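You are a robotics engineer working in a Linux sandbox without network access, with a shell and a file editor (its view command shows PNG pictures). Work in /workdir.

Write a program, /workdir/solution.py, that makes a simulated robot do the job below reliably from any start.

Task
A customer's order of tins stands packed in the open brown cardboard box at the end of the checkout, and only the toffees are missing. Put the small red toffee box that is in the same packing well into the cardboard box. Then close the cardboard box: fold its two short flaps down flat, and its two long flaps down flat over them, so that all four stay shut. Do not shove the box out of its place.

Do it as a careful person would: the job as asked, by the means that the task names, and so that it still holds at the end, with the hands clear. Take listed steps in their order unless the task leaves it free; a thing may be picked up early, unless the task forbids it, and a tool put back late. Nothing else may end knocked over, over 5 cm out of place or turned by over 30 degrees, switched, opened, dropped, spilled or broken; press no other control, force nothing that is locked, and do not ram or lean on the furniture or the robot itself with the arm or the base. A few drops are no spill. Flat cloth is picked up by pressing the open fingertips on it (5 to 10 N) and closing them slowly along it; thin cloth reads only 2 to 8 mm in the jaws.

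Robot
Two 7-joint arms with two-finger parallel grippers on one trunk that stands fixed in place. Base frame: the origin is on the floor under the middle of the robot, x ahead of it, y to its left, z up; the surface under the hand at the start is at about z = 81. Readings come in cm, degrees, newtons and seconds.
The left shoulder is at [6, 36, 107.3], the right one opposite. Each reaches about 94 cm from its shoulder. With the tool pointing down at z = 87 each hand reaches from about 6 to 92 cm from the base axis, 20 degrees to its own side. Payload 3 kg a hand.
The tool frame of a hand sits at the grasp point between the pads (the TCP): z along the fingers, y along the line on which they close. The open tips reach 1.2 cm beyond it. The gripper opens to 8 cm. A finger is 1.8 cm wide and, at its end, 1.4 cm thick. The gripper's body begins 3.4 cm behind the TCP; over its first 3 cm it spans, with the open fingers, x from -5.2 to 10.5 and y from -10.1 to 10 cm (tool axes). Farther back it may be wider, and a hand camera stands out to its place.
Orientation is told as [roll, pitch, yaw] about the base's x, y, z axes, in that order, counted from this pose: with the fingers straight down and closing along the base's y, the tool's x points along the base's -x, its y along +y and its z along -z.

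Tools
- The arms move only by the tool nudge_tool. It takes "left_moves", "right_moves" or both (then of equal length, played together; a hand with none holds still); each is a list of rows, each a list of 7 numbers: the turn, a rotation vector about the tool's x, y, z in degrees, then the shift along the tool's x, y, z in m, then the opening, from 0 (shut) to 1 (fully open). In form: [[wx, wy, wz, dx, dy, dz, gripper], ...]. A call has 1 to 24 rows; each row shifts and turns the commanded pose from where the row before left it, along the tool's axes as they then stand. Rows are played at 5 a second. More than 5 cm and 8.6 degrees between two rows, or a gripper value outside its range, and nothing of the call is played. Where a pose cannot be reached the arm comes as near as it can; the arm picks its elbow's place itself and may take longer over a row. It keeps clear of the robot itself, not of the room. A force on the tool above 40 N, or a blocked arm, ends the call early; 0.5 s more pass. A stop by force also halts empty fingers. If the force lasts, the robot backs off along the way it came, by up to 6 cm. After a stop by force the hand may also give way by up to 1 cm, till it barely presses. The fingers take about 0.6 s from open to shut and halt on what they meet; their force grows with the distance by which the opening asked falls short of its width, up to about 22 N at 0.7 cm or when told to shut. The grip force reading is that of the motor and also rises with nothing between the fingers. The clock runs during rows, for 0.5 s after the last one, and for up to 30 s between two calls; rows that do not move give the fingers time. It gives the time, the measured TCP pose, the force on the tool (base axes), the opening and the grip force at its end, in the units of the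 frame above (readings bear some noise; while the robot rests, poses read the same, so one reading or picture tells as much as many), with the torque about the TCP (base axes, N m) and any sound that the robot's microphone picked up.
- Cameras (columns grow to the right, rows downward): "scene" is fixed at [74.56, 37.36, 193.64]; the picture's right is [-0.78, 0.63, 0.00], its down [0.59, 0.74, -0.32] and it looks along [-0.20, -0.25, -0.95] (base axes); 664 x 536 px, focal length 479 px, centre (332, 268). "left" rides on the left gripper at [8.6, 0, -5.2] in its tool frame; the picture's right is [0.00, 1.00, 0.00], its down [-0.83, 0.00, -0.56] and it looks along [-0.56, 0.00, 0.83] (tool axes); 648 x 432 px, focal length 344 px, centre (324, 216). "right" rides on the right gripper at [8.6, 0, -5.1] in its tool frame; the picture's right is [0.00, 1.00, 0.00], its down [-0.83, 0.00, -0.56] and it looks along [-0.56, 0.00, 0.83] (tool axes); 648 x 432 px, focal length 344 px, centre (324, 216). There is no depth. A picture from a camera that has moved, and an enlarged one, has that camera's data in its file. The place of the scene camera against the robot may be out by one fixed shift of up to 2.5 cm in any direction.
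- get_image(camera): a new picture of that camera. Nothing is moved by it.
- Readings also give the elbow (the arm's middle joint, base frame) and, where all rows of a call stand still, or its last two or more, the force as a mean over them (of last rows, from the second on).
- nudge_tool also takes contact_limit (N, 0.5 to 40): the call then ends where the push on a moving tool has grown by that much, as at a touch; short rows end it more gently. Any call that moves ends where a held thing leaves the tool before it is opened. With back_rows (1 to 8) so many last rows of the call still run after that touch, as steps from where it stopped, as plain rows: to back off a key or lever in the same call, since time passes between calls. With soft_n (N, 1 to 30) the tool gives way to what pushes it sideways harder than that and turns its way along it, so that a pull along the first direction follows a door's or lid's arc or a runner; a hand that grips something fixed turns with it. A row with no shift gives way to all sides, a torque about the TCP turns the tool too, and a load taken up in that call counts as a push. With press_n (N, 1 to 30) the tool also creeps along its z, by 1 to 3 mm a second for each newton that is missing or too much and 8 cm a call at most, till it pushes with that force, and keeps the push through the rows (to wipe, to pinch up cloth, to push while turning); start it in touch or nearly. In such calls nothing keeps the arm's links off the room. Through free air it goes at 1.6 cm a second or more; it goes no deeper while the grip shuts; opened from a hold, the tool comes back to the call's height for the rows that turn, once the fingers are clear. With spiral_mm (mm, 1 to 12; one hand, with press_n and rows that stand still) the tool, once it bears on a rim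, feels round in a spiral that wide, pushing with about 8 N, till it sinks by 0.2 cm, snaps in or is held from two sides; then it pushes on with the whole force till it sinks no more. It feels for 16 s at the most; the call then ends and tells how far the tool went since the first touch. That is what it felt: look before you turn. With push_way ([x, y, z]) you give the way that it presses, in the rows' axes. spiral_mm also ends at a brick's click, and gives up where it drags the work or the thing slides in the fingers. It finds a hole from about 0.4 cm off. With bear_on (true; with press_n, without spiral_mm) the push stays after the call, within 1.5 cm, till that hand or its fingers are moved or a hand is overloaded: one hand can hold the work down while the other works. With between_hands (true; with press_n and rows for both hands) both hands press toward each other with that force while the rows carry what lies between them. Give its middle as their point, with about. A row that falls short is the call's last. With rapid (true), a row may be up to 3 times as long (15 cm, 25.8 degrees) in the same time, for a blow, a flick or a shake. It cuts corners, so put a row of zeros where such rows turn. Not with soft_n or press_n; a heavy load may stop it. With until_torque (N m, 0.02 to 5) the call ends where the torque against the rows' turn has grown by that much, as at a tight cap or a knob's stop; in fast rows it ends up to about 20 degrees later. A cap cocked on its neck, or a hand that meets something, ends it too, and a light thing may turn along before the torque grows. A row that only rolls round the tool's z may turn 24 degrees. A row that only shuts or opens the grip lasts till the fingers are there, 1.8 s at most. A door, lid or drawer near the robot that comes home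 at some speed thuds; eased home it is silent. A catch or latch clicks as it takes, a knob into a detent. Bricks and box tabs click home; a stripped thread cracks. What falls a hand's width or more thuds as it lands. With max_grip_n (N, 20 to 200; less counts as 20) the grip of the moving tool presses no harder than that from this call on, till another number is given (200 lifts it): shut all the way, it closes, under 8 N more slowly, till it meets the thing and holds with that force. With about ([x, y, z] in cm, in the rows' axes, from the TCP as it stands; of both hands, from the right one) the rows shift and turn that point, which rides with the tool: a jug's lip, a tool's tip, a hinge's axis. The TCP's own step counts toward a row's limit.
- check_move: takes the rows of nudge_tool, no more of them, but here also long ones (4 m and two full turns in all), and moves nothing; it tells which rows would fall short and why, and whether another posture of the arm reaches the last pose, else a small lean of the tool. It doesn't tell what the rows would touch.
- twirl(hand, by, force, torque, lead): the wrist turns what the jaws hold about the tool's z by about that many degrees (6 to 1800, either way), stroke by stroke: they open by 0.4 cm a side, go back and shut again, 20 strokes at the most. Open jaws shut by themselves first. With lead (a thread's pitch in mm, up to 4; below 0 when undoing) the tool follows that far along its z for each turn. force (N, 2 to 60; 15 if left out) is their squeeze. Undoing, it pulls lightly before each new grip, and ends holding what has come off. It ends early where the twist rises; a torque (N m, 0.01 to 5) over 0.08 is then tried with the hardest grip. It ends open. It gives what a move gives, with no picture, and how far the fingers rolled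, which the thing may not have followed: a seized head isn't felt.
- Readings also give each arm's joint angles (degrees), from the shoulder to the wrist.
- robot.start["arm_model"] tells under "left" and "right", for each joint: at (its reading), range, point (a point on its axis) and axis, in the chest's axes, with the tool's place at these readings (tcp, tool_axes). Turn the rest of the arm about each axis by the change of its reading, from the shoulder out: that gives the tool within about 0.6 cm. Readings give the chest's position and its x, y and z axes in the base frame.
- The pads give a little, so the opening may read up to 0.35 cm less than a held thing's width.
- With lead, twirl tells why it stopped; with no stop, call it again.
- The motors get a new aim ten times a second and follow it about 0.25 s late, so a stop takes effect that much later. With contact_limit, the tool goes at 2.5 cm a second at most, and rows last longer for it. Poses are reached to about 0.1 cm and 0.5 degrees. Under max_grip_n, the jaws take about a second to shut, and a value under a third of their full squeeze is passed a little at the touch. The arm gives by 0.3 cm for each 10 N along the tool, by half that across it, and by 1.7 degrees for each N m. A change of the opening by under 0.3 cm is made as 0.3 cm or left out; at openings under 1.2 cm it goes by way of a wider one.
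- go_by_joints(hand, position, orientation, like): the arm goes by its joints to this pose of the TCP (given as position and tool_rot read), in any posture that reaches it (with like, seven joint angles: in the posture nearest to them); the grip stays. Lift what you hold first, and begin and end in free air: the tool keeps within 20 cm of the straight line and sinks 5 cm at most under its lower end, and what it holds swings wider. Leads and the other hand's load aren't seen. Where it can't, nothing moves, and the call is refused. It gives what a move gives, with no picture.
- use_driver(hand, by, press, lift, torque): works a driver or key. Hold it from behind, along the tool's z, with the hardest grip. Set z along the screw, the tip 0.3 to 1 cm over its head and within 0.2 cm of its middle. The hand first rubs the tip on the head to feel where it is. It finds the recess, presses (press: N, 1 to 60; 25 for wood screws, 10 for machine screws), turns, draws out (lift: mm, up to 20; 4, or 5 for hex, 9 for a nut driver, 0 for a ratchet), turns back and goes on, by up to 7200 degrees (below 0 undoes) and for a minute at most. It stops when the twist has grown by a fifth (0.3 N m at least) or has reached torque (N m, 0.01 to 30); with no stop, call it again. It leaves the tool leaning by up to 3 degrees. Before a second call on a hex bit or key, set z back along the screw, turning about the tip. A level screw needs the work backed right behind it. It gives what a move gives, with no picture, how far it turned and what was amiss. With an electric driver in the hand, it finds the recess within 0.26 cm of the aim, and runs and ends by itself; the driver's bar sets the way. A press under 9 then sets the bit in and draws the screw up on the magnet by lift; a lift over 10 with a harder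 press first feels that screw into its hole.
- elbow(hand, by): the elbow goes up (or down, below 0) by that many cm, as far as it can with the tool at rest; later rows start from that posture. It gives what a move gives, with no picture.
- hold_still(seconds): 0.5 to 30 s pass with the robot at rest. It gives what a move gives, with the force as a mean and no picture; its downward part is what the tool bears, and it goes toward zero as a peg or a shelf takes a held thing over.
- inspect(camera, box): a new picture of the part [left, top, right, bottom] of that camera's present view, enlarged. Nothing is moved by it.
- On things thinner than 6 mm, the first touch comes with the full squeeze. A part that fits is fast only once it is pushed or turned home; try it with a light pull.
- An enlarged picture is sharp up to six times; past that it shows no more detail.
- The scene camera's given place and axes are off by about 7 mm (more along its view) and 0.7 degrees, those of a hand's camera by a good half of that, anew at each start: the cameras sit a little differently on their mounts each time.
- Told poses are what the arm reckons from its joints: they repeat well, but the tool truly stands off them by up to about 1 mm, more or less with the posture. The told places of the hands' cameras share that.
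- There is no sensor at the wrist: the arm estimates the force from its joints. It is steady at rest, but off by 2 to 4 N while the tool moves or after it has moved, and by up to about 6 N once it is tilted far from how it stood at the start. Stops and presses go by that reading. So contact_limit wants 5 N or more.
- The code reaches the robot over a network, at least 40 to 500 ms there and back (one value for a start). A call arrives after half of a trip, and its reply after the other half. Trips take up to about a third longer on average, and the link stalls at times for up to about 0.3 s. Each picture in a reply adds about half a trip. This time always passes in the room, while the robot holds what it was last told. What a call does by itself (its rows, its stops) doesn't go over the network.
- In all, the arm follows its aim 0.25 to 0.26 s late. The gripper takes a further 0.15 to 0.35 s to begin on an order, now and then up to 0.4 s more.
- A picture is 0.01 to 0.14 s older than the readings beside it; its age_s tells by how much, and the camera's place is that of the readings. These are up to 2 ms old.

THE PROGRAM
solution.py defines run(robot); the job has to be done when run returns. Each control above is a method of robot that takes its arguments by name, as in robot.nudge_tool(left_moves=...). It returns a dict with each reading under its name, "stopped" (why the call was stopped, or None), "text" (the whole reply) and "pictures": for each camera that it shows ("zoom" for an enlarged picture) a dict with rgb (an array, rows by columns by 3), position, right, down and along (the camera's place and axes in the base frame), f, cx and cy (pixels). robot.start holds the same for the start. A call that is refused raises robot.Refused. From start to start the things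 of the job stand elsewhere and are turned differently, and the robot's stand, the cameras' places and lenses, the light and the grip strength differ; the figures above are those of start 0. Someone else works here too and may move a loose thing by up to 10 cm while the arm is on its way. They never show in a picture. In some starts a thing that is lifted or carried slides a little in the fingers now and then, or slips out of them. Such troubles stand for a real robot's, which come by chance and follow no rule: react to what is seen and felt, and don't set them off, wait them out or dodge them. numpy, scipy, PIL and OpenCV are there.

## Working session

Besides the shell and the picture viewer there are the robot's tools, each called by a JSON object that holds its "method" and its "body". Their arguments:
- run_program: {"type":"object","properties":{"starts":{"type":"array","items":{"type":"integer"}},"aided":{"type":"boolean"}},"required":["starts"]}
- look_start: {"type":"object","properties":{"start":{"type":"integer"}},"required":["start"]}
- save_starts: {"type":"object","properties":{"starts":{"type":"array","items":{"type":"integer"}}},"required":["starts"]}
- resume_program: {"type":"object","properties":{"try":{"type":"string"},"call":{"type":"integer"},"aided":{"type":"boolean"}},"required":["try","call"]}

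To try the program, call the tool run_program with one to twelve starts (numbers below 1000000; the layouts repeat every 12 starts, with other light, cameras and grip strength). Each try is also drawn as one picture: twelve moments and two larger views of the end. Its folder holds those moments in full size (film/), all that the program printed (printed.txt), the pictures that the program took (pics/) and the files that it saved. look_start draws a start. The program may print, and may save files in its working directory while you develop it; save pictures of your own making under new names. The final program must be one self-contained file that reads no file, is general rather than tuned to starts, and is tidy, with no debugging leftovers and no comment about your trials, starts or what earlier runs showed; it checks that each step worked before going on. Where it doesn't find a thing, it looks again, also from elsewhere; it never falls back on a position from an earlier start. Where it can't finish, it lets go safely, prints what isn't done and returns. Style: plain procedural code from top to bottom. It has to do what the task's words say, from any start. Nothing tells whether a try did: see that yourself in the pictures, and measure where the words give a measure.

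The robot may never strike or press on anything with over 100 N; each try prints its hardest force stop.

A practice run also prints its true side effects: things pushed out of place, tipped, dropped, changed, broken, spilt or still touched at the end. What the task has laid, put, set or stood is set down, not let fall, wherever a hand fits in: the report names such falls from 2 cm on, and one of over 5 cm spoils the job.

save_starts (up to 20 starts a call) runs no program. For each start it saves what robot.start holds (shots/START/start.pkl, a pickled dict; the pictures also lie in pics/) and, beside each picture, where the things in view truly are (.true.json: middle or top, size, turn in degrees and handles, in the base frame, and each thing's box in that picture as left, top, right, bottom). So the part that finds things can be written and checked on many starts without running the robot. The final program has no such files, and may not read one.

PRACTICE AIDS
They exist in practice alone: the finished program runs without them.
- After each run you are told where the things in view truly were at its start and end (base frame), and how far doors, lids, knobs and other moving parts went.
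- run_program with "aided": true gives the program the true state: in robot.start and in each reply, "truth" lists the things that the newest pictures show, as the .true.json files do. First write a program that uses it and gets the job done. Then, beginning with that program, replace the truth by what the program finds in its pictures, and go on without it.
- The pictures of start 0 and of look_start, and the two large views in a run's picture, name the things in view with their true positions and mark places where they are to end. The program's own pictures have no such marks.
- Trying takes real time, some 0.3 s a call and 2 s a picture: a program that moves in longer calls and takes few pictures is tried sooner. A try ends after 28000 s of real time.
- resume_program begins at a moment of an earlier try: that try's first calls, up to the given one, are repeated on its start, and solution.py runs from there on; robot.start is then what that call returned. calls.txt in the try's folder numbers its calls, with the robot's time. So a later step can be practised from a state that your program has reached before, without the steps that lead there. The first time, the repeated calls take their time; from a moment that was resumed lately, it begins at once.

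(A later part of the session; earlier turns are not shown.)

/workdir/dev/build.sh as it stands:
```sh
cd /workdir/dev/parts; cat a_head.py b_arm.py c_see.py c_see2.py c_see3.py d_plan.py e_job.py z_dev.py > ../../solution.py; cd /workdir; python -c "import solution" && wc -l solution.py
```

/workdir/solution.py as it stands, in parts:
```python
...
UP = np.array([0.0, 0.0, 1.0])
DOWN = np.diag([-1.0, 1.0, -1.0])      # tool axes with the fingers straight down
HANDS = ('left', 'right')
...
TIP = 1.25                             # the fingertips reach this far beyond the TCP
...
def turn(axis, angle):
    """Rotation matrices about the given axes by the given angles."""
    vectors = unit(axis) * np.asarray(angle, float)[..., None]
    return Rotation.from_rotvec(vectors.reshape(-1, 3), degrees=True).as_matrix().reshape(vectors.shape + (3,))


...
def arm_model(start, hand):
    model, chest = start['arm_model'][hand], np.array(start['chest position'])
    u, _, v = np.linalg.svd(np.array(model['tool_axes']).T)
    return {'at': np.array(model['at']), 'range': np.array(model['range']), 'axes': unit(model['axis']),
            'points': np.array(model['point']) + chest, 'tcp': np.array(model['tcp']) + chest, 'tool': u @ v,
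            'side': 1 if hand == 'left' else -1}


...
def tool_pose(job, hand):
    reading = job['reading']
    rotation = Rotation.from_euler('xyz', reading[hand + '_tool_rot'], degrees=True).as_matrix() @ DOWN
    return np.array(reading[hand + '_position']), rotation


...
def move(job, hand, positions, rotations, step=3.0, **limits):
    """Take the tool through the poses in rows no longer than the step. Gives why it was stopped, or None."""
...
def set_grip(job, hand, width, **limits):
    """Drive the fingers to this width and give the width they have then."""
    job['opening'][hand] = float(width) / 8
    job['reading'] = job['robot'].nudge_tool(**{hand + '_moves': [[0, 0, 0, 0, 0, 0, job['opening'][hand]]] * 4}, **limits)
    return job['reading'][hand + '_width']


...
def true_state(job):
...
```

```bash
cd /workdir; cat dev/parts/d_plan.py
```

```text
# ---------------------------------------------------------------- plans

def best_of(score, **arrays):
    best = int(np.argmax(score))
    return {'score': score[best], **{name: values[best] for name, values in arrays.items()}}


def plan_lookout(job, hand, point):
    """The handiest posture in which the hand's camera looks straight down on the point."""
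    yaw, swivel = grid(range(0, 360, 30), (-40, 0, 40))
    rotations = turn(UP, yaw) @ turn([0, 1, 0], 34) @ DOWN
    positions = np.r_[point[:2], COUNTER + 60] - rotations @ CAMERA
    joints, room = rehearse(job['arms'][hand], positions[:, None], rotations[:, None], swivel, [obstacles(job)], [[finger_balls(8)]])
    return {'hand': hand, **best_of(np.minimum(room, 4) - 0.01 * np.abs(joints - PARKED).sum(1), room=room, joints=joints)}


def way_down(arm, position, rotation, slant):
    """Paths from over the flaps down to the poses, leaning only where the height calls for it."""
    rises = np.linspace(1, 0, 15) * (COUNTER + 52 - position[:, 2:])
    positions = raised(arm, position, position[:, 2:] + rises) + np.minimum(rises, 26)[..., None] * slant
    rotations, lean = lean_to_reach(arm, positions, rotation[:, None])
    return positions, rotations, lean[:, -1] == 0


def held_balls(size, tilt):
    """Balls in tool axes that cover the toffee box, held with the tool tilted about the line of the pads."""
    radius = size[1] / 2
    x, z = grid(np.linspace(-1, 1, 3) * (size[0] / 2 - radius), np.linspace(BITE - radius, BITE - size[2] + radius, 4))
    centres = np.column_stack([x, 0 * x, z]) @ turn([0, 1, 0], tilt) @ DOWN
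    return np.column_stack([centres, np.full(len(x), radius + 0.3)])


def away_from(carton, point):
    """The level direction from the nearest part of the carton to the point."""
    axes = turn(UP, carton[2])
    local = (point - [carton[0], carton[1], point[2]]) @ axes
    half = np.array([SIDES[FAR][1], SIDES[LEFT][1], 0])
    return unit(axes @ (local - np.clip(local, -half, half) + 1e-6 * local))


def plan_pick(job, hand, toffees, tilt):
    """The roomiest way down to the toffee box. Next to a wall, the tool also cants away from it."""
    arm = job['arms'][hand]
    flip, cant, swivel = grid((0, 180), (0, -8, 8, -15, 15), (-60, -30, 0, 30, 60))
    rotation = turn(UP, toffees['yaw'] + flip) @ turn([1, 0, 0], cant) @ turn([0, 1, 0], tilt) @ DOWN
    position = np.tile(toffees['top'] - BITE * UP, (len(flip), 1))
    positions, rotations, upright = way_down(arm, position, rotation, 0.14 * away_from(job['carton'], toffees['top']))
    steps = positions.shape[1]
    extra = [finger_balls(8), held_balls(toffees['size'], tilt)]
    joints, room = rehearse(arm, positions, rotations, swivel, [obstacles(job)] * steps, [extra] * steps)
    room = np.where(upright, room, -np.inf)
    score = np.minimum(room, 3) + 0.05 * np.minimum(room, 6) - 0.04 * np.abs(cant) - 0.004 * np.abs(swivel) - 0.002 * np.abs(joints[:, 6] + 20)
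    return best_of(score, room=room, joints=joints, positions=positions, rotations=rotations, cant=cant, swivel=swivel)


def plan_set_down(job, hand, size, tilt, spots):
    """The roomiest way to stand the held box on one of the spots."""
    arm = job['arms'][hand]
    spot, yaw, swivel = grid(range(len(spots)), range(0, 360, 30), (-40, 0, 40))
    rotation = turn(UP, job['carton'][2] + yaw) @ turn([0, 1, 0], tilt) @ DOWN
    position = spots[spot.astype(int)] + (size[2] - BITE) * UP
    positions, rotations, upright = way_down(arm, position, rotation, 0)
    positions, rotations, swivel, spot = positions[upright], rotations[upright], swivel[upright], spot[upright]
    if not len(spot):
        return {'score': -np.inf, 'room': -np.inf}
    steps = positions.shape[1]
    extra = [finger_balls(5.5), held_balls(size, tilt)]
    joints, room = rehearse(arm, positions, rotations, swivel, [obstacles(job)] * steps, [extra] * steps)
    score = np.minimum(room, 3) + 0.1 * np.minimum(room, 6) - 0.002 * np.abs(swivel) - 0.001 * np.abs(joints[:, 6] + 20)
    return best_of(score, room=room, joints=joints, positions=positions, rotations=rotations)


def floor_spots(carton):
    x, y = grid((-6, -3, 0, 3), (-3, 0, 3))
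    return np.array([carton[0], carton[1], FLOOR]) + np.column_stack([x, y, 0 * x]) @ turn(UP, carton[2]).T


def plan_packing(job, toffees):
    """Choose the hand, its hold on the toffee box, and how far the near flap has to be out of the way."""
    options = []
    for aside in [job['carton'][3 + NEAR]] + [angle for angle in ASIDE if angle > job['carton'][3 + NEAR] + 8]:
        then = {**job, 'carton': with_flap(job['carton'], NEAR, aside)}
        for tilt, hand in itertools.product((0, -18, 18), HANDS):
            pick = plan_pick(then, hand, toffees, tilt)
            if pick['room'] > 0.5:
                down = plan_set_down(then, hand, toffees['size'], tilt, floor_spots(job['carton']))
                room = min(pick['room'], down['room'])
                options.append({'hand': hand, 'tilt': tilt, 'aside': aside, 'room': room, 'pick': pick,
                                'score': min(room, 3) - 0.03 * abs(pick['cant']) - 0.01 * aside})
                if room > 2.2 and not pick['cant']:
                    return options[-1]
        if any(option['room'] > 2.2 for option in options):
            break
    return max(options, key=lambda option: option['score'], default={'room': -np.inf})


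def flap_touch(carton, k, angle, sense, offset, rotations):
    """TCP positions at which the open hand, astride the flap, turns it outward (sense 1) or inward (-1).

    The hinder finger does the work: with its tip where it points at the flap's face, else with its pad on the edge.
    """
    pivot, out, along = hinge(carton, k)
    span, normal = flap_axes(out, angle)
    x, y, z = rotations[..., 0], rotations[..., 1], rotations[..., 2]
    push = sense * np.cross(z, along)
    overlap = 1.8
    on_edge = dot(z, sense * normal) < 0
    contact = pivot + offset[:, None] * along + np.where(on_edge, FLAP, FLAP - overlap) * span - sense * CARD * normal
    return contact + 4 * np.sign(dot(push, y)) * y - 0.9 * dot(push, x) * x - np.where(on_edge, TIP - overlap, TIP) * z


def plan_swing(job, hand, k, goal):
    """The roomiest way for this hand to push a flap round to the goal angle.

    The path has five poses on the way in, then the arc, which begins a little behind the flap, and five on the way out.
    """
    arm, carton = job['arms'][hand], job['carton']
    begin = carton[3 + k]
    sense = np.sign(goal - begin)
    _, out, along = hinge(carton, k)
    offset, roll, swivel = grid(np.linspace(-0.8, 0.8, 9) * SIDES[k][3], (-90, 90), (-35, 0, 35))
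    upright = turn(UP, carton[2] + SIDES[k][0] + roll) @ DOWN
    angles = np.r_[begin - 8 * sense, np.linspace(begin, goal, int(abs(goal - begin) / 9) + 2)]
    positions, rotations, wanted = [], [], []
    for angle in angles:
        # A flap that leans outward is scooped up from below, since a level push would only wedge it.
        wanted.append(turn(along, max(0, min(angle, begin) - 18) if sense < 0 else 0) @ upright)
        rotation = wanted[-1]
        for _ in range(4):
            rotation, _ = lean_to_reach(arm, flap_touch(carton, k, angle, sense, offset, rotation), wanted[-1])
        positions.append(flap_touch(carton, k, angle, sense, offset, rotation))
        rotations.append(rotation)
    entry = positions[0] - 4.5 * rotations[0][..., 2]
    way_in = raised(arm, entry, entry[:, 2:] + np.linspace(1, 0, 5) * (COUNTER + 49 - entry[:, 2:]))
    way_out = raised(arm, positions[-1], positions[-1][:, 2:] + np.linspace(0.2, 1, 5) * (COUNTER + 49 - positions[-1][:, 2:]))
    positions = np.concatenate([way_in, np.stack(positions, 1), way_out], 1)
    rotations = np.concatenate([lean_to_reach(arm, way_in[:, :4], wanted[0][:, None])[0], rotations[0][:, None],
                                np.stack(rotations, 1), lean_to_reach(arm, way_out, upright[:, None])[0]], 1)
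    angles = np.r_[[begin] * 6, angles[1:], [goal] * 5]
    blocks = [obstacles({**job, 'carton': with_flap(carton, k, angle)}) for angle in angles]
    extras = [[finger_balls(8)]] * 5 + [[]] * (len(blocks) - 5)
    joints, room = rehearse(arm, positions, rotations, swivel, blocks, extras)
    lean = np.degrees(np.arccos(np.clip(-rotations[:, 5, 2, 2], -1, 1)))
    score = (np.minimum(room, 2.5) - 0.02 * lean - 0.04 * np.abs(offset) - 0.002 * np.abs(swivel)
             - 0.002 * np.abs(joints[:, 6] + 20))
    return {'hand': hand, 'angles': angles, **best_of(score, room=room, joints=joints, positions=positions, rotations=rotations,
                                    lean=lean, offset=offset, roll=roll, swivel=swivel,  # DEV
                                    )}
```

```bash
cd /workdir; cat dev/parts/e_job.py dev/parts/z_dev.py
```

```text
# ---------------------------------------------------------------- looking round

def park(job):
    for hand in HANDS:
        bring(job, hand, PARKED)


def peer(job, point):
    """A list with one picture from straight above the point, or an empty one if no hand gets there."""
    plan = max((plan_lookout(job, hand, point) for hand in HANDS), key=lambda plan: plan['score'])
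    note(job, 'peer', None, point[:2], brief(plan))  # DEV
    if plan['room'] < 2:
        return []
    bring(job, plan['hand'], plan['joints'])
    view = photograph(job, plan['hand'])
    keep(job, 'peer')  # DEV
    park(job)
    return [view]


def survey(job):
    """Park the arms and find the carton and its flaps anew, if need be with pictures from other places."""
    park(job)
    views = [photograph(job, name) for name in ('scene', *HANDS)]
    keep(job, 'survey')  # DEV
    for lookout in (None, (60, 15), (50, -20), (50, 45)):
        views += peer(job, lookout) if lookout else []
        masks = [card_mask(view) for view in views]
        guesses = [guess_carton(view, mask) for view, mask in zip(views, masks) if view['along'][2] < -0.85 and mask.any()]
        if job['carton'] is not None:
            guesses = [job['carton']] + [np.r_[guess[:3], job['carton'][3:]] for guess in guesses]
        for guess in guesses:
            carton, shifts, share = fit_carton(views, masks, guess)
            note(job, 'survey', None, carton, round(share, 2))  # DEV
            if share > 0.7:
                job['carton'] = carton
                job['views'] = [{**view, 'position': view['position'] + shift} for view, shift in zip(views, shifts)]
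                return
    raise Unfinished('the cardboard box cannot be made out')


def locate_toffees(job):
    """The toffee box as the last survey shows it, or else as it shows from above the carton or from round about."""
    carton, views = job['carton'], list(job['views'])
    for offset in (None, (0, 0), (-5, -30), (-5, 30), (-25, 0)):
        views += peer(job, carton[:2] + turn(UP, carton[2])[:2, :2] @ offset) if offset else []
        toffees = find_toffees(views, carton, STANCES)
        note(job, 'toffees', None, toffees)  # DEV
        if toffees:
            return toffees
    raise Unfinished('the toffee box is nowhere to be seen')


# ---------------------------------------------------------------- the flaps

def best_swing(job, k, goal):
    return max((plan_swing(job, hand, k, goal) for hand in HANDS), key=lambda plan: plan['score'])


def swing(job, k, goal, plan):
    """Push a flap round and look at the outcome. A flap counts as shut only where the hand has felt it reach its stop."""
    hand, positions, rotations = plan['hand'], plan['positions'], plan['rotations']
    note(job, f'swing {k} {goal}', None, brief(plan))  # DEV
    if plan['room'] < 0:
        raise Unfinished(f'no arm has room to push the {FLAP_NAMES[k]} flap')
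    bring(job, hand, plan['joints'])
    stopped = move(job, hand, positions[:-6], rotations[:-6], contact_limit=9)
    if not stopped and goal == SHUT:
        stopped = move(job, hand, [positions[-6], positions[-6] - UP], [rotations[-6]] * 2, step=0.2, contact_limit=7)
    elif not stopped:
        stopped = move(job, hand, positions[-6:-5], rotations[-6:-5], contact_limit=9)
    distances = np.linalg.norm(positions[:-5] - tool_pose(job, hand)[0], axis=1)
    note(job, ' arc', hand, tool_pose(job, hand)[0] - positions[-6])  # DEV
    if stopped or goal != SHUT:
        job['carton'] = with_flap(job['carton'], k, plan['angles'][np.argmin(distances)])
    if distances[-1] > 1.5:
        retrace(job, hand, positions[:-5], rotations[:-5])
    else:
        retrace(job, hand, positions[:-7:-1], rotations[:-7:-1])
    survey(job)


def bend_aside(job, k, angle):
    for _ in range(3):
        swing(job, k, angle, best_swing(job, k, angle))
        if job['carton'][3 + k] > angle - 8:
            return
    raise Unfinished(f'the {FLAP_NAMES[k]} flap does not bend out of the way')


def is_shut(job, k):
    return job['carton'][3 + k] < SHUT + 8


def fold(job, k):
    for _ in range(3):
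        plan = best_swing(job, k, SHUT)
        side = LEFT if plan['hand'] == 'left' else RIGHT
        if plan['room'] < 0.8 and k == FAR and job['carton'][3 + side] < ASIDE[0] - 8:
            bend_aside(job, side, ASIDE[0])
            plan = best_swing(job, k, SHUT)
        swing(job, k, SHUT, plan)
        if is_shut(job, k):
            return
    raise Unfinished(f'the {FLAP_NAMES[k]} flap does not stay shut')


# ---------------------------------------------------------------- the toffee box

def pick(job, hand, toffees, plan):
    """Go down, look again, grip the toffee box and lift it. The hand comes back empty if the box is not as expected."""
    positions, rotations = plan['positions'], plan['rotations']
    bring(job, hand, plan['joints'])
    stopped = move(job, hand, positions[:-4], rotations[:-4], contact_limit=10)
    seen = find_toffees([photograph(job, hand)], job['carton'], [toffees['size']])
    keep(job, 'near')  # DEV
    note(job, ' near', hand, seen)  # DEV
    if seen and not stopped:
        shift, spin = seen['top'] - toffees['top'], (seen['yaw'] - toffees['yaw'] + 90) % 180 - 90
        if np.linalg.norm(shift) < 2.5 and abs(spin) < 20:
            share = np.clip(np.arange(len(positions)) - len(positions) + 5, 0, 2) / 2
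            positions, rotations = positions + share[:, None] * shift, turn(UP, share * spin) @ rotations
            if not move(job, hand, positions[-4:], rotations[-4:], contact_limit=7):
                width = set_grip(job, hand, 0, max_grip_n=20)
                note(job, ' grip', hand)  # DEV
                if abs(width - toffees['size'][1]) > 0.6:
                    set_grip(job, hand, 8)
                move(job, hand, positions[-2:-1], rotations[-2:-1], step=0.5)
                note(job, ' up', hand)  # DEV
    retrace(job, hand, positions, rotations)
    note(job, ' lifted', hand)  # DEV


def set_down(job, hand, plan):
    """Carry the toffee box along the plan and let go once it stands. If it meets something sooner, it comes up again."""
    positions, rotations = plan['positions'], plan['rotations']
    if travel(job, hand, plan['joints']):
        note(job, ' carry stopped', hand)  # DEV
        return
    if not move(job, hand, positions[:-1], rotations[:-1], contact_limit=10):
        move(job, hand, [positions[-1], positions[-1] - 1.5 * UP], [rotations[-1]] * 2, step=0.3, contact_limit=6)
    note(job, ' set', hand, tool_pose(job, hand)[0] - positions[-1])  # DEV
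    if np.linalg.norm(tool_pose(job, hand)[0] - positions[-1]) < 3.5:
        set_grip(job, hand, 5.5)
    retrace(job, hand, positions, rotations)


def pack(job):
    """Get the toffee box into the carton. Each round begins with a look, as the box may have been moved or have slipped."""
    for _ in range(8):
        toffees = locate_toffees(job)
        if in_carton(job['carton'], toffees['top']):
            return
        if toffees['size'][2] < 4:
            raise Unfinished('flat')
        plan = plan_packing(job, toffees)
        note(job, 'pack', None, brief(plan), brief(plan.get('pick', {})))  # DEV
        if plan['room'] < 0:
            raise Unfinished('no arm has room to take the toffee box into the carton')
        if plan['aside'] > job['carton'][3 + NEAR]:
            bend_aside(job, NEAR, plan['aside'])
            continue
        hand = plan['hand']
        job['held'], job['way back'] = held_balls(toffees['size'], plan['tilt']), plan['pick']
        pick(job, hand, toffees, plan['pick'])
        for _ in range(3):
            if holding(job, hand):
                down = plan_set_down(job, hand, toffees['size'], plan['tilt'], floor_spots(job['carton']))
                if down['room'] > 0:
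                    set_down(job, hand, down)
            if not holding(job, hand):
                set_grip(job, hand, 8)
            survey(job)
            if not holding(job, hand):
                break
        else:
            raise Unfinished('something is in the way inside the carton')
    raise Unfinished('the toffee box could not be brought into the carton')


# ---------------------------------------------------------------- the job

def let_go(job):
    """Put back what a hand still holds, and clear the hands."""
    try:
        for hand in HANDS:
            if holding(job, hand):
                set_down(job, hand, job['way back'])
        park(job)
    except (Unfinished, job['robot'].Refused) as why:
        print('The hands could not be cleared:', why)


def run(robot):
    job = {'robot': robot, 'reading': robot.start, 'arms': {hand: arm_model(robot.start, hand) for hand in HANDS},
           'opening': {hand: 1.0 for hand in HANDS}, 'carton': None, 'tins': [], 'bags': [], 'held': None}
    undone = 'packing the toffee box and closing the carton'
    try:
        survey(job)
        job['bags'] = find_bags(job['views'], job['carton'])
        for view in peer(job, job['carton']):
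            job['tins'] = find_tins(view, job['carton'])
        note(job, 'things', None, [b[0] for b in job['bags']], np.array(job['tins']).reshape(-1, 6).round(1).tolist())  # DEV
        pack(job)
        undone = 'closing the carton'
        for k in (NEAR, FAR, RIGHT, LEFT):
            fold(job, k)
        job['reading'] = robot.hold_still(seconds=3)
        survey(job)
        for k in (RIGHT, LEFT):
            if not is_shut(job, k):
                fold(job, k)
        print('The toffee box is packed and the carton is shut.')
    except (Unfinished, robot.Refused) as why:
        print(f'Not done: {undone}; {why}.')
        let_go(job)


# ---------------------------------------------------------------- DEV
import pickle
np.set_printoptions(precision=1, suppress=True, linewidth=200)
TRUTH = {}
def true_state(job):
    TRUTH.update({t['name']: t for t in job['reading'].get('truth', [])})
    T = TRUTH
    if 'cardboard box' not in T: return None, None
    b = T['cardboard box']; n = 'sixth cardboard box %s flap'
    try:
        d = np.array(T[n % 'right']['pivot']) - T[n % 'left']['pivot']
        c = np.array([*b['centre'][:2], np.degrees(np.arctan2(d[1], d[0]))] + [T[n % k]['now'] for k in ('left', 'right', 'front', 'back')])
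    except KeyError:
        c = None
    return c, T.get('toffee box')
def note(job, tag, hand=None, *more):
    r = job['reading']; c, t = true_state(job)
    s = f"[{r['t']:.0f}] {tag}"
    if hand: s += f" {hand[0]} {np.array(r[hand + '_position'])} F{np.array(r[hand + '_wrist_force'])} w{r[hand + '_width']}"
    if c is not None and (c.round(0) != job.get('_c', 0)).any(): s += f" | C{c}"; job['_c'] = c.round(0)
    if t and (np.round(t['centre']) != job.get('_t', 0)).any(): s += f" T{t['centre']} y{t['yaw']} t{t['tilt']}"; job['_t'] = np.round(t['centre'])
    if r['stopped']: s += ' STOP:' + r['stopped'][:60]
    for k in r:
        if 'sound' in k or 'heard' in k or 'short' in k: s += f' {k}={r[k]}'
    print(s, *more, file=open('log.txt', 'a'))
def brief(plan): return ' '.join(f"{k}={round(float(v), 1) if not isinstance(v, str) else v}" for k, v in plan.items() if not isinstance(v, dict) and np.ndim(v) == 0)
def keep(job, tag):
    pictures = job.pop('_pics')
    job['_n'] = job.get('_n', 0) + 1
    c, t = true_state(job)
    pickle.dump({'tag': tag, 'pictures': pictures, 'carton': c, 'estimate': job['carton'], 'toffee': t, 'truth': dict(TRUTH), 'reading': {k: v for k, v in job['reading'].items() if k not in ('pictures', 'truth')},
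                 'arm_model': job['robot'].start.get('arm_model')}, open(f"keep_{job['_n']:02d}_{tag}.pkl", 'wb'))
```

```bash
cd /workdir; cat dev/parts/c_see.py dev/parts/c_see2.py dev/parts/c_see3.py; cat dev/parts/x_flat.py; ls; ls tries 2>/dev/null | tail -30
```

```text
# ---------------------------------------------------------------- seeing

def photograph(job, name):
    """A new picture with its camera's data and two maps: how much warmer and how much redder than grey each pixel is."""
    picture = job['robot'].get_image(camera=name)['pictures'][name]
    job.setdefault('_pics', {})[name] = picture  # DEV
    return develop(picture, name)


def develop(picture, name):
    light = np.log(cv2.GaussianBlur(picture['rgb'].astype(np.float32), (0, 0), 0.8) + 4)
    tints = light[..., :2] - light[..., 1:]
    grey = (np.abs(tints).max(-1) < 0.2) & (light[..., 1] > np.log(40)) & (light[..., 1] < np.log(235))
    tints = tints - (np.median(tints[grey], axis=0) if grey.mean() > 0.1 else 0)
    view = {key: np.array(picture[key], float) for key in ('position', 'right', 'down', 'along', 'f')}
    return {**view, 'name': name, 'centre': np.array([picture['cx'], picture['cy']]) - 0.5,
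            'tone': np.sqrt(cv2.GaussianBlur(picture['rgb'].astype(np.float32), (0, 0), 0.6)),
            'warm': tints.sum(-1), 'red': tints[..., 0] - np.abs(tints[..., 1]), 'blue': -tints[..., 1]}


def project(view, points):
    way = points - view['position']
    depth = np.maximum(way @ view['along'], 1.0)[..., None]
    return view['centre'] + view['f'] * np.stack([way @ view['right'], way @ view['down']], -1) / depth


def sight(view, pixels, height):
    """Where the lines of sight through the pixels meet the level at this height."""
    slopes = (np.asarray(pixels, float) - view['centre']) / view['f']
    rays = view['along'] + slopes[..., :1] * view['right'] + slopes[..., 1:] * view['down']
    return view['position'] + rays * (height - view['position'][2]) / np.minimum(rays[..., 2:], -1e-3)


def pixels_of(mask):
    return np.argwhere(mask)[:, ::-1]


def patches(mask, least):
    """The connected parts of a mask that have at least so many pixels, the largest first."""
    labels, _ = ndimage.label(mask)
    sizes = np.bincount(labels.ravel())[1:]
    return [labels == i + 1 for i in np.argsort(-sizes) if sizes[i] >= least]


def shadow(view, faces):
    """The pixels that the faces cover."""
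    mask = np.zeros(view['warm'].shape, np.uint8)
    for corners in np.round(project(view, faces) * 8).astype(np.int32):
        cv2.fillConvexPoly(mask, corners, 1, shift=3)
    return mask > 0


def sample(image, pixels):
    return cv2.remap(np.float32(image), np.float32(pixels), None, cv2.INTER_LINEAR, borderMode=cv2.BORDER_REPLICATE)


def find_edges(view, mask, covered, pixels, normals, reach):
    """For points on the rim of the covered pixels: how far along its normal each has a sharp edge with the mask inside it.

    Gives which points lie on the rim, which of these found an edge, and the distances.
    """
    steps = np.arange(-reach - 7, reach + 7.1, 0.5)
    sides = sample(covered, pixels[:, None] + np.array([-2.5, 2.5])[:, None] * normals[:, None])
    outward = np.sign(sides[:, 0] - sides[:, 1])
    on_rim = (np.abs(sides[:, 0] - sides[:, 1]) > 0.9) & ((pixels > 6) & (pixels < np.array(mask.shape[::-1]) - 7)).all(1)
    lines = pixels[:, None] + (outward[:, None] * steps)[..., None] * normals[:, None]
    inside = ndimage.uniform_filter1d(sample(mask, lines), 9)
    leaving = np.clip(inside[:, 4:-24] - inside[:, 22:-6], 0, 1)
    colours = sample(view['tone'], lines)
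    sharpness = np.linalg.norm(colours[:, 16:-12] - colours[:, 12:-16], axis=-1)
    strength = leaving * sharpness / (1 + (steps[14:-14] / reach) ** 2)
    return on_rim, on_rim & (strength.max(1) > 0.1), outward * steps[14:-14][strength.argmax(1)]


def fit_outline(views, masks, faces_of, guess, spread, reaches):
    """Adjust the numbers that place a thing's faces until its outline lies on the edges around each view's mask.

    The spread tells how far each number may be from its guess. Each camera may be a little out of place, too.
    Gives the numbers, the cameras' shifts, and the share of the outline that fits.
    """
    count = len(guess)
    spread = np.r_[spread, np.repeat([1.8 if view['name'] == 'scene' else 0.4 for view in views], 3)]
    first = np.r_[guess, np.zeros(3 * len(views))]
    share = np.linspace(0.08, 0.92, 10)[:, None, None, None]

    def outlines(numbers):
        faces = faces_of(numbers[:count])
        points = faces * share + np.roll(faces, 1, 1) * (1 - share)
        return np.array([project(view, points - shift) for view, shift in zip(views, numbers[count:].reshape(-1, 3))])

    numbers = first
    for reach in reaches:
        pixels = outlines(numbers)
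        normals = np.broadcast_to(unit((pixels[:, -1:] - pixels[:, :1])[..., ::-1] * [1, -1] + 1e-9), pixels.shape)
        on_rim, found, misses = np.concatenate([
            find_edges(view, mask, shadow(view, faces_of(numbers[:count]) - shift), p.reshape(-1, 2), n.reshape(-1, 2), reach)
            for view, mask, shift, p, n in zip(views, masks, numbers[count:].reshape(-1, 3), pixels, normals)], axis=1)
        found = found > 0
        slopes = np.stack([dot(outlines(numbers + nudge) - pixels, normals).ravel()[found] * 100 for nudge in np.diag(spread / 100)], 1)
        misses, change = misses[found], np.zeros(len(numbers))
        for tolerance in np.geomspace(reach, max(1, reach / 5), 5):
            weights = 0.04 / (1 + ((misses - slopes @ change) / tolerance) ** 2)
            change = np.linalg.solve(slopes.T * weights @ slopes + np.eye(len(numbers)),
                                     slopes.T * weights @ misses - (numbers - first) / spread)
        numbers = numbers + change * spread
    return numbers[:count], numbers[count:].reshape(-1, 3), (np.abs(misses - slopes @ change) < 2.5).sum() / max(on_rim.sum(), 20)


def carton_faces(carton):
    faces = []
    for k, (_, _, height, half) in enumerate(SIDES):
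        pivot, out, along = hinge(carton, k)
        for way, outside in ((-height * UP, CARD * out), (FLAP * flap_axes(out, carton[3 + k])[0], 0)):
            faces.append(pivot + outside + np.array([-half * along, half * along, half * along + way, way - half * along]))
    return np.array(faces + [np.vstack([faces[2 * NEAR][2:], faces[2 * FAR][2:]])])


def card_mask(view):
    """The largest patch of the colour of card, with what it encloses."""
    found = patches(ndimage.binary_opening((view['warm'] > 0.28) & (view['red'] < 0.15)), 2000)
    return ndimage.binary_fill_holes(found[0]) if found else np.zeros(view['warm'].shape, bool)


def guess_carton(view, mask):
    """A rough place for the open carton, from its outline as seen from above."""
    points = sight(view, pixels_of(mask), COUNTER + SIDES[NEAR][2] + FLAP)[:, :2]
    middle, (length, width), yaw = cv2.minAreaRect(points.astype(np.float32))
    return np.array([*middle, (yaw + 90 * (width > length) + 90) % 180 - 90, 0, 0, 0, 0])


def fit_carton(views, masks, guess):
    """Fit the carton, then try each flap at every angle: one that is far from its guess would go unnoticed."""
    for again in (False, True):
        carton, shifts, share = fit_outline(views, masks, carton_faces, guess, [5, 5, 10, 10, 10, 10, 10], (30, 20, 10, 6, 4, 4))
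        guess = carton
        for k in range(4):
            angles = np.r_[guess[3 + k], np.arange(SHUT, 61, 10)]
            wrong = [sum((shadow(view, carton_faces(with_flap(guess, k, angle)) - shift) != mask).sum()
                         for view, mask, shift in zip(views, masks, shifts)) for angle in angles]
            if min(wrong) < wrong[0] - 400:
                guess = with_flap(guess, k, angles[np.argmin(wrong)])
        if again or (guess == carton).all():
            return carton, shifts, share


def hidden_by(view, carton, point):
    """The pixels in which the carton would hide something at this point."""
    faces = carton_faces(carton)
    normals = np.cross(faces[:, 1] - faces[:, 0], faces[:, 2] - faces[:, 0])
    between = (dot(normals, view['position'] - faces[:, 0]) * dot(normals, point - faces[:, 0]))[:, 0] < 0
    ahead = ((faces - view['position']) @ view['along']).min(1) > 2
    return shadow(view, faces[between & ahead])


def in_carton(carton, point):
    local = (point[:2] - carton[:2]) @ turn(UP, carton[2])[:2, :2]
    return bool((np.abs(local) < [SIDES[FAR][1], SIDES[LEFT][1]]).all())


def window(view, carton, point):
    """A small picture of the 30 cm around the point: where it is red, and where anything can be seen at all.

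    The red is closed over lettering and glare, and has to be a fair share of the strongest, which mirror images are not.
    """
    scale = 96 * max((point - view['position']) @ view['along'], 10) / (30 * view['f'])
    corner = 47.5 - scale * project(view, point)
    layers = np.dstack([view['red'], ~hidden_by(view, carton, point)])
    redness, known = cv2.split(cv2.warpAffine(layers, np.column_stack([np.eye(2) * scale, corner]), (96, 96)))
    strong = ndimage.binary_opening(redness > np.clip(0.35 * redness.max(), 0.16, 0.32))
    red, strength = np.zeros((96, 96), np.float32), 0
    for patch in patches(ndimage.binary_dilation(strong, iterations=2), 60):
        level = np.percentile(redness[patch & strong], 80)
        if level > 0.22:
            cv2.fillConvexPoly(red, cv2.convexHull(np.int32(pixels_of(patch & strong))), 1)
            strength = min(1, level / 0.4)
            break
    return {**view, 'f': view['f'] * scale, 'centre': view['centre'] * scale + corner,
            'red': red, 'known': np.maximum(known, red), 'strength': strength}


def match(windows, place, size, base):
    """How well a box of this size, standing at [x, y, yaw], explains the red in the windows, from 0 to 1.

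    Its sides count less than its top, as they bear pale labels.
    """
    corners = np.r_[place[:2], base] + (CORNERS * size) @ turn(UP, place[2]).T
    both, either = 0.0, 1.0
    for view in windows:
        whole, top = np.zeros((2, 96, 96), np.uint8)
        pixels = np.int32(project(view, corners) * 16)
        cv2.fillConvexPoly(whole, cv2.convexHull(pixels), 255, cv2.LINE_AA, 4)
        cv2.fillConvexPoly(top, cv2.convexHull(pixels[CORNERS[:, 2] > 0]), 255, cv2.LINE_AA, 4)
        both += (whole * view['red']).sum() / 255
        either += view['red'].sum() + ((0.3 * whole + 0.7 * top) * (view['known'] - view['red'])).sum() / 255
    return both / either * max(view['strength'] for view in windows)


def fit_toffees(views, carton, point, size, yaws):
    """The best fit of the toffee box in this stance, searched from the point with each of the yaws."""
    windows = [window(view, carton, point) for view in views]
    base = FLOOR if in_carton(carton, point) else COUNTER
    fits = []
    for yaw in yaws:
        first = np.r_[point[:2], yaw]
        fits.append(optimize.minimize(lambda place: -match(windows, place, size, base), first, method='Nelder-Mead',
                                      options={'initial_simplex': first + np.vstack([np.diag([2, 2, 25]), [-1, -1, -15]]),
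                                               'xatol': 0.2, 'fatol': 0.002, 'maxfev': 120}))
    best = min(fits, key=lambda fit: fit.fun)
    return {'top': np.r_[best.x[:2], base + size[2]], 'yaw': best.x[2], 'size': size, 'match': -best.fun}


def find_toffees(views, carton, stances):
    """The best fit of the toffee box, in one of the stances, to a red patch within reach; None if there is none."""
    fits = []
    for size in stances:
        seeds = []
        for view in views:
            for patch in patches(ndimage.binary_closing(ndimage.binary_opening(view['red'] > 0.22), iterations=3), 60)[:6]:
                seed = sight(view, pixels_of(patch).mean(0), COUNTER + 0.7 * size[2])
                if seed[0] > 25 and np.hypot(seed[0], abs(seed[1]) - 15) < 95 and all(np.linalg.norm(seed - other) > 4 for other in seeds):
                    seeds.append(seed)
        fits += [fit_toffees(views, carton, seed, size, (0, 60, 120)) for seed in seeds]
    return max((fit for fit in fits if fit['match'] > 0.55), key=lambda fit: fit['match'], default=None)


def find_bags(views, carton):
    """A block for the rack of blue carrier bags, which begins where a plumb line shows blue from foot to head."""
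    x, y = grid(range(20, 110, 2), range(-90, 90, 2))
    feet, found = np.column_stack([x, y, 0 * x + COUNTER]), np.zeros(len(x), bool)
    for view in views:
        blue = np.pad(ndimage.binary_fill_holes(view['blue'] > 0.45)[1:-1, 1:-1], 1)
        found |= sample(blue, project(view, feet[:, None] + np.linspace(0, 35, 8)[:, None] * UP)).mean(1) > 0.9
    if found.sum() < 10:
        return []
    front = np.median(feet[found], axis=0)
    return [(front + [0, np.sign(front[1] - carton[1]) * (BAGS[1] - 4), BAGS[2]], np.eye(3), BAGS)]


def find_tins(view, carton):
    """Middles and half sizes, in the carton's axes, of whatever is not card in a view into it from above."""
    axes, middle = turn(UP, carton[2]), np.r_[carton[:2], 0]
    inside = CORNERS[[0, 2, 6, 4]] * [2 * SIDES[FAR][1] - 2, 2 * SIDES[LEFT][1] - 2, 0] + (FLOOR + TIN) * UP
    lids = shadow(view, [middle + inside @ axes.T]) & (view['warm'] < 0.15)
    tins = []
    for patch in patches(ndimage.binary_opening(lids, iterations=3), 300):
        points = (sight(view, pixels_of(patch), FLOOR + TIN) - middle) @ axes
        low, high = points.min(0) - TIN * UP, points.max(0)
        tins.append(((low + high) / 2, (high - low) / 2))
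    return tins
def run(robot):
    job = {'robot': robot, 'reading': robot.start, 'arms': {hand: arm_model(robot.start, hand) for hand in HANDS},
           'opening': {hand: 1.0 for hand in HANDS}, 'carton': np.array([72.7,1,-4,53,5,6,4.]), 'tins': [], 'bags': [], 'held': None}
    hand='right'
    def show(tag):
        r=job['reading']; T=true_state(job)[1]; p,R=tool_pose(job,hand)
        print(tag,'z',r[hand+'_position'][2],'dy %.2f'%((np.array(T['centre'])-p)[:2]@R[:2,1]),'w',r[hand+'_width'],r[hand+'_grip_force'],r[hand+'_wrist_force'],'STOP' if r['stopped'] else '',T['centre'][2],T['tilt'],T['yaw'])
    for side,cant,depth,err in ((1,8,0.6,3),(-1,5,0.35,-3),(1,14,1.2,0)):
        T=true_state(job)[1]; top=np.r_[T['centre'][:2],84.2]; yaw=T['yaw']-90+err
        if T['tilt']<80: break
        print('--',side,cant,depth,err)
        A=turn(UP,yaw)
        def pose(gap,depth,cant):
            R=A@turn([1,0,0],-side*cant)@DOWN
            tip=top+A@[0,side*(4+gap),-depth]
            return tip-R@[0,side*4,TIP],R
        def to(*poses,**kw): return move(job,hand,[p for p,_ in poses],[r for _,r in poses],**kw)
        to(pose(1,-2,cant)); to(pose(1,depth,cant),contact_limit=7); show('beside')
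        to(pose(-1,depth,cant),step=0.3,contact_limit=10); show('pushed')
        to(pose(-1,depth,cant/2),pose(-1,depth,0),pose(-1,2.4,0),step=0.15,contact_limit=18); show('wedge')
        to(pose(-1,-2,0),step=0.5); show('up')
dev
pics
runs
shots
solution.py
start0
```

```bash
cd /workdir; ls runs | tail -20; ls runs/009_start45 | head -30; cat runs/009_start45/log.txt | cut -c1-220 | head -40; cat runs/015_start45/calls.txt | cut -c1-200 | sed -n 20,50p
```

```text
009_start45
009_start46
009_start47
011_start49
012_start48
012_start49
012_start50
012_start51
012_start52
012_start53
012_start54
012_start55
012_start56
012_start57
012_start58
012_start59
013_start49
014_start49
015_start45
016_start45
calls.txt
film.png
keep_01_survey.pkl
keep_02_survey.pkl
keep_03_near.pkl
keep_04_close.pkl
printed.txt
solution.py
20 43.4 s nudge_tool
21 48.6 s nudge_tool
22 51.2 s hold_still
23 53.4 s nudge_tool
24 56.1 s go_by_joints
25 56.2 s get_image
26 56.5 s get_image
27 56.8 s get_image
28 61.0 s go_by_joints
29 66.5 s nudge_tool
30 66.6 s get_image
31 68.3 s nudge_tool
32 68.3 s get_imagecat: runs/009_start45/log.txt: No such file or directory
```

```bash
cd /workdir; cat runs/009_start45/printed.txt | cut -c1-250 | head -30; cat runs/016_start45/printed.txt; ls runs/016_start45 runs/015_start45
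```

```text
[4] survey | C[72.7  1.  -4.   7.   5.   6.   4. ] T[65.7, -21.2, 87.0] y109.0 t0
[4] pack hand=right tilt=-18.0 aside=53.0 room=2.2 score=1.7 score=2.9 room=4.6 cant=0.0 swivel=60.0
[4] swing 0 53.0 hand=right score=2.4 room=3.1 lean=0.0 offset=0.0 roll=-90.0 swivel=0.0
[15]  at r [ 50.5   2.5 130. ] F[ 1.6 -1.   0.7] w8.0 0.48698417078366363
[16]  in r [ 50.4   2.7 121.5] F[ 0.5 -1.7  0.5] w8.0
[23]  arc r [ 40.6   3.3 112.3] F[ 0.5 -1.5  0.9] w8.0 | C[72.7  1.  -4.  53.2  5.   6.   4. ] [ 0.  0. -0.]
[26]  out r [ 40.7   3.3 130. ] F[ 1.5 -1.1 -0.7] w8.0
[28] survey
[28]  plans score=2.9 room=4.6 cant=0.0 swivel=60.0 score=2.3 room=2.2
[32]  over r [ 65.5 -24.9 133. ] F[ 1.8 -1.7  0.3] w8.0
[36]  near r [ 65.5 -22.8 103. ] F[ 0.7 -2.6 -0.7] w8.0
[38]  close r [ 65.7 -21.6  94. ] F[ 0.7  0.  -0.8] w8.0
[40]  down r [ 65.7 -21.2  91. ] F[-1.  -1.7 -0.9] w8.0
[43]  grip r [ 65.7 -21.2  91. ] F[-1.  -1.7  0. ] w3.15
[49]  LOST r [ 65.6 -24.8 125. ] F[-1.1  0.1 -0.4] w0.99 T[57.5, -28.0, 82.6] y109.0 t90 STOP:stopped in row 22 (right hand): the held thing left the tool heard=thud ht joints allow a turn about the tool's z of: [220.0, -140.0]
chest position: [0.01, 0.01, 107.29]
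chest axes: [[1.0, -0.0001, -0.0001], [0.0001, 1.0, -0.0001], [0.0001, 0.0001, 1.0]]
heard: thud
stopped in row 22 (right hand): the held thing left the tool; the commanded pose is now the measured one
[51]  LOST r [ 65.6 -24.8 125. ] F[-1.6 -0.3 -0.3] w0.0
Not done: lost
-- 1 8 0.6 3
beside z 85.39 dy -1.27 w 7.96 0.0 [2.6, -1.7, 0.1]  82.6 90 109.0
pushed z 85.41 dy -0.20 w 7.96 0.1 [1.3, -0.9, 0.7]  82.6 90 110.0
wedge z 85.42 dy -0.08 w 7.96 0.0 [0.4, 0.3, 3.1] STOP 82.6 90 110.0
up z 87.34 dy -0.14 w 7.96 0.0 [1.3, -2.0, 1.2]  82.6 90 110.0
-- -1 5 0.35 -3
beside z 85.44 dy 1.19 w 7.96 0.1 [1.3, -0.9, 1.3]  82.6 90 110.0
pushed z 85.47 dy 0.23 w 7.96 0.2 [-0.4, -2.4, 0.3]  82.6 90 109.0
wedge z 85.43 dy 0.10 w 7.96 0.7 [-1.4, 0.5, 1.8] STOP 82.6 90 109.0
up z 87.28 dy 0.09 w 7.96 0.0 [-0.5, -0.8, -0.7]  82.6 90 109.0
-- 1 14 1.2 0
beside z 85.2 dy -1.43 w 7.96 0.0 [0.6, -1.8, -0.6]  82.6 90 109.0
pushed z 85.19 dy -0.39 w 7.96 0.1 [0.0, -0.1, 0.4]  82.6 90 109.0
wedge z 85.2 dy -0.08 w 7.96 0.0 [-0.2, -2.2, 3.2] STOP 82.6 90 109.0
up z 87.41 dy -0.12 w 7.96 0.1 [0.4, -3.6, -1.2]  82.6 90 109.0
runs/015_start45:
calls.txt
film.png
keep_01_survey.pkl
keep_02_near.pkl
keep_03_close.pkl
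log.txt
printed.txt
solution.py

runs/016_start45:
calls.txt
film
film.png
log.txt
pics
printed.txt
solution.py
```

View /workdir/runs/016_start45/film.png

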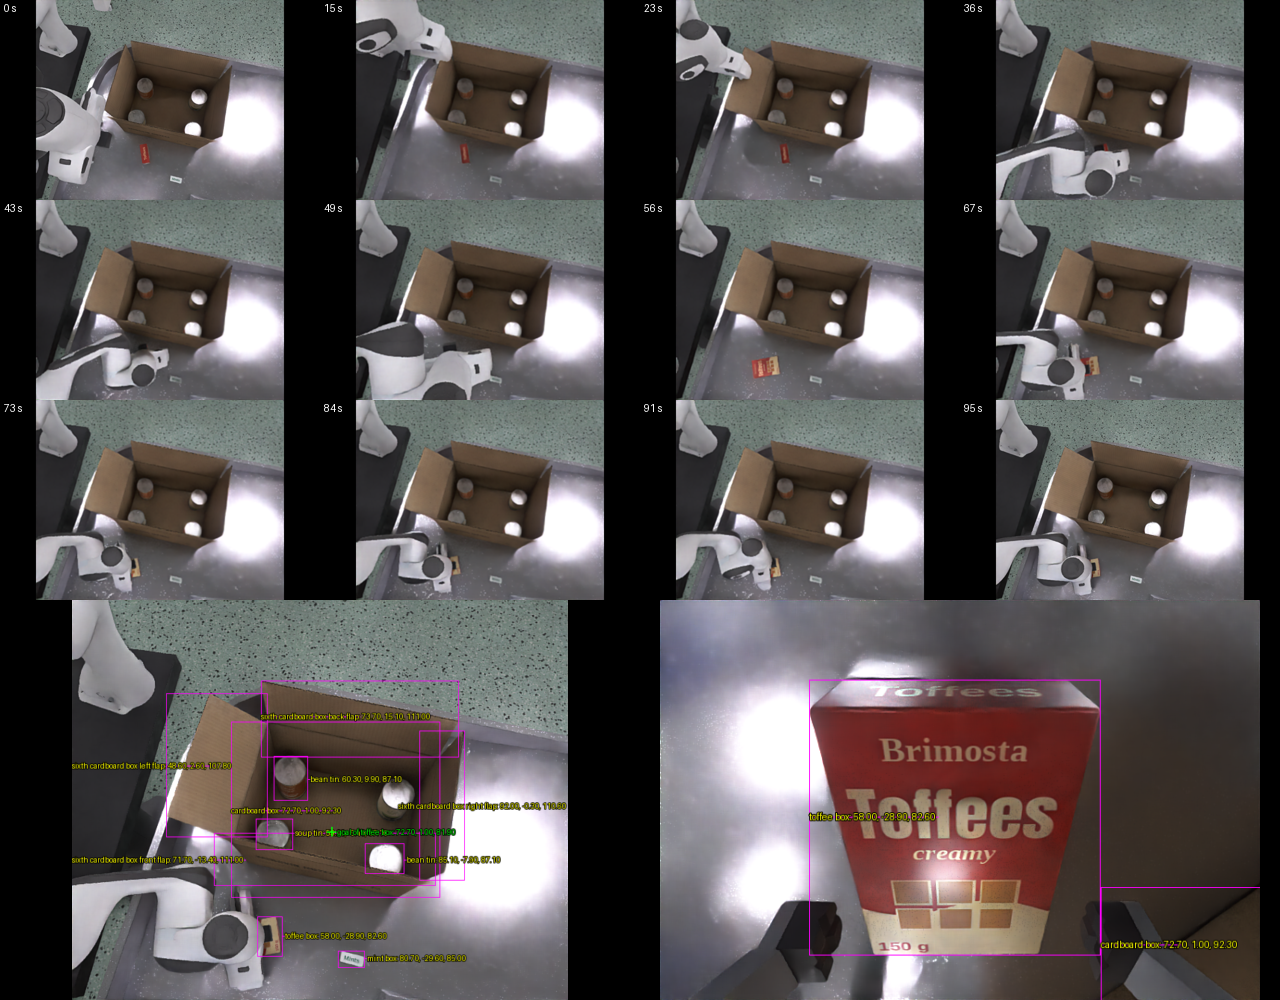

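```bash
cd /workdir; cat > dev/parts/x_flat.py <<'EOF'
def run(robot):
    job = {'robot': robot, 'reading': robot.start, 'arms': {hand: arm_model(robot.start, hand) for hand in HANDS},
           'opening': {hand: 1.0 for hand in HANDS}, 'carton': np.array([72.7,1,-4,53,5,6,4.]), 'tins': [], 'bags': [], 'held': None}
    hand='right'
    def show(tag):
        r=job['reading']; T=true_state(job)[1]; p,R=tool_pose(job,hand)
        print(tag,'z',r[hand+'_position'][2],'dy %.2f'%((np.array(T['centre'])-p)[:2]@R[:2,1]),'w',r[hand+'_width'],r[hand+'_grip_force'],r[hand+'_wrist_force'],r[hand+'_moment'],(r['stopped'] or '')[:150],T['centre'][2],T['tilt'],T['yaw'])
    print(true_state(job)[1])
    for side,cant,depth,tilt in ((1,8,0.8,0),(-1,8,0.8,30)):
        T=true_state(job)[1]; top=np.r_[T['centre'][:2],84.2]; yaw=T['yaw']-90
        if T['tilt']<80: break
        print('--',side,cant,depth,tilt)
        A=turn(UP,yaw)
        def pose(gap,depth,cant):
            R=A@turn([1,0,0],-side*cant)@turn([0,1,0],-tilt)@DOWN
            tip=top+A@[0,side*(4+gap),-depth]
            return tip-R@[0,side*4,TIP],R
        def to(*poses,**kw): return move(job,hand,[p for p,_ in poses],[r for _,r in poses],**kw)
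        to(pose(1,-2,cant)); to(pose(1,depth,cant),contact_limit=7); show('beside')
        to(pose(-1,depth,cant),step=0.3,contact_limit=10); show('pushed')
        to(pose(-1,-0.5,0),step=0.3); to(pose(-1,0.5,0),step=0.1,contact_limit=6); show('touch')
        p,R=tool_pose(job,hand)
        for rows in ([[0,0,0,0,0,0,1]]*10, [[0,0,0,0,d*0.0005,0,1] for d in [1]*6+[-1]*12+[1]*6]):
            job['reading']=robot.nudge_tool(right_moves=rows,press_n=25,push_way=(R.T@-UP).tolist()); show('press')
        set_grip(job,hand,0,max_grip_n=20); show('grip')
        to(pose(-1,-2,0),step=0.5); show('up')
        if job['reading']['right_width']>7: break
        set_grip(job,hand,8); show('open')
EOF
bash dev/build.sh; cat dev/parts/x_flat.py >> solution.py
```

```text
974 solution.py
```

{"method": "resume_program", "body": {"try": "015_start45", "call": 32, "aided": true}}

```text
start 45: the program ran to its end; ended at 115 s after 19 calls; force stops 1, the hardest at 50 N; side effects: toffee is still touched; picture: runs/017_start45/film.png
truly, at the start (base frame, cm): toffee box middle [65.7, -21.2, 87.0], turned 109.0 degrees; cardboard box middle [72.7, 1.0, 92.3], turned -4.0 degrees; sixth cardboard box right flap middle [92.0, -0.3, 110.6], turned to 5.0 degrees (shut -90.0, open 60.0); sixth cardboard box left flap middle [53.2, 2.3, 110.5], turned to 7.0 degrees (shut -90.0, open 60.0); sixth cardboard box front flap middle [71.7, -13.4, 111.0], turned to 6.0 degrees (shut -90.0, open 60.0); sixth cardboard box back flap middle [73.7, 15.1, 111.0], turned to 4.0 degrees (shut -90.0, open 60.0)
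truly, at the end (base frame, cm): toffee box middle [57.8, -28.5, 87.3], turned 109.0 degrees; cardboard box middle [72.7, 1.0, 92.3], turned -4.0 degrees; sixth cardboard box right flap middle [92.0, -0.3, 110.6], turned to 5.0 degrees (shut -90.0, open 60.0); sixth cardboard box left flap middle [48.6, 2.6, 107.8], turned to 53.2 degrees (shut -90.0, open 60.0); sixth cardboard box front flap middle [71.7, -13.4, 111.0], turned to 6.0 degrees (shut -90.0, open 60.0); sixth cardboard box back flap middle [73.7, 15.1, 111.0], turned to 4.0 degrees (shut -90.0, open 60.0); soup tin middle [59.2, -6.1, 87.1], turned -4.0 degrees; mint box middle [80.7, -29.6, 85.0], turned -4.0 degrees; folded carrier middle [51.6, -56.1, 108.9], turned -4.0 degrees; folded carrier middle [51.5, -58.0, 108.9], turned -4.0 degrees; bean tin middle [85.1, -7.9, 87.1], turned -4.0 degrees; folded carrier middle [51.3, -59.9, 108.9], turned -4.0 degrees; folded carrier middle [51.2, -61.8, 108.9], turned -4.0 degrees; folded carrier middle [51.1, -63.7, 108.9], turned -4.0 degrees; bean tin middle [60.3, 9.9, 87.1], turned -4.0 degrees
truly, parts that move: sixth cardboard box right flap turns from -90 (shut) to 60 (open) degrees: 5 at the start, 5 to 5 on the way, 5 at the end; sixth cardboard box left flap turns from -90 (shut) to 60 (open) degrees: 7 at the start, 7 to 53.2 on the way, 53.2 at the end; sixth cardboard box front flap turns from -90 (shut) to 60 (open) degrees: 6 at the start, 6 to 6 on the way, 6 at the end; sixth cardboard box back flap turns from -90 (shut) to 60 (open) degrees: 4 at the start, 4 to 4 on the way, 4 at the end
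{'name': 'toffee box', 'centre': [57.5, -28.0, 82.6], 'size': [8.0, 3.2, 12.0], 'yaw': 109.0, 'tilt': 90, 'foot_top_z': [81.0, 84.2]}
-- 1 8 0.8 0
beside z 85.12 dy -1.16 w 7.96 0.1 [1.9, -1.1, -0.1] [-0.27, 0.03, -0.11]  82.6 90 109.0
pushed z 85.19 dy -0.18 w 7.96 0.4 [0.7, -1.0, 0.9] [-0.19, 0.06, -0.01]  82.6 90 109.0
touch z 85.47 dy -0.07 w 7.96 0.2 [0.6, -1.0, 1.9] [-0.23, 0.07, -0.25] stopped in row 10 (right hand): the force on the tool changed by as much as was asked; the commanded pose now lies on the row's line, as far along as  82.6 90 109.0
press z 85.27 dy -0.09 w 7.96 0.2 [-5.7, 0.4, 24.9] [-1.2, -0.2, -0.36]  82.6 90 109.0
press z 85.26 dy -0.07 w 7.96 0.1 [-2.7, 0.1, 24.5] [-1.21, -0.18, -0.46]  82.6 90 109.0
grip z 85.28 dy -0.31 w 7.41 19.4 [-3.3, 2.8, 22.8] [-1.01, -0.31, -0.27]  82.6 90 109.0
up z 86.34 dy -0.41 w 4.91 0.1 [0.5, -1.4, -0.2] [-0.19, 0.02, -0.18]  82.6 90 109.0
open z 86.27 dy -0.41 w 8.0 0.0 [0.8, -1.2, -0.4] [-0.01, 0.18, -0.2]  82.6 90 109.0
-- -1 8 0.8 30
beside z 85.12 dy 1.21 w 8.0 0.0 [-1.7, -0.7, 0.7] [0.04, -0.18, -0.2] stopped in row 1 (right hand): the force on the tool changed by as much as was asked; the commanded pose now lies on the row's line, as far along as t 82.6 90 109.0
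pushed z 85.12 dy 0.31 w 8.0 0.1 [-1.5, -3.4, 5.1] [0.14, 0.03, -0.16]  82.6 90 108.0
touch z 85.76 dy 0.09 w 8.0 0.0 [-0.5, -0.4, 0.1] [-0.15, -0.36, -0.08] stopped in row 3 (right hand): the force on the tool changed by as much as was asked; the commanded pose now lies on the row's line, as far along as t 82.6 90 108.0
press z 82.55 dy 0.05 w 8.0 0.0 [-2.3, 0.1, 18.2] [-0.04, 0.14, 0.01]  82.6 90 109.0
press z 82.54 dy 0.05 w 8.0 0.1 [-2.9, -0.5, 25.6] [0.03, 0.17, -0.08]  82.6 90 109.0
grip z 82.56 dy 0.00 w 7.88 19.1 [-0.4, -1.7, 0.7] [-0.23, -0.24, -0.12] stopped in row 3 (right hand): the force on the tool passed its limit at 50 N (the readings are from after the stop); the commanded pose is now the me 82.6 90 109.0
up z 87.21 dy 0.05 w 7.88 20.0 [-0.1, -0.9, -1.0] [-0.21, 0.07, -0.02]  87.3 90 109.0
```

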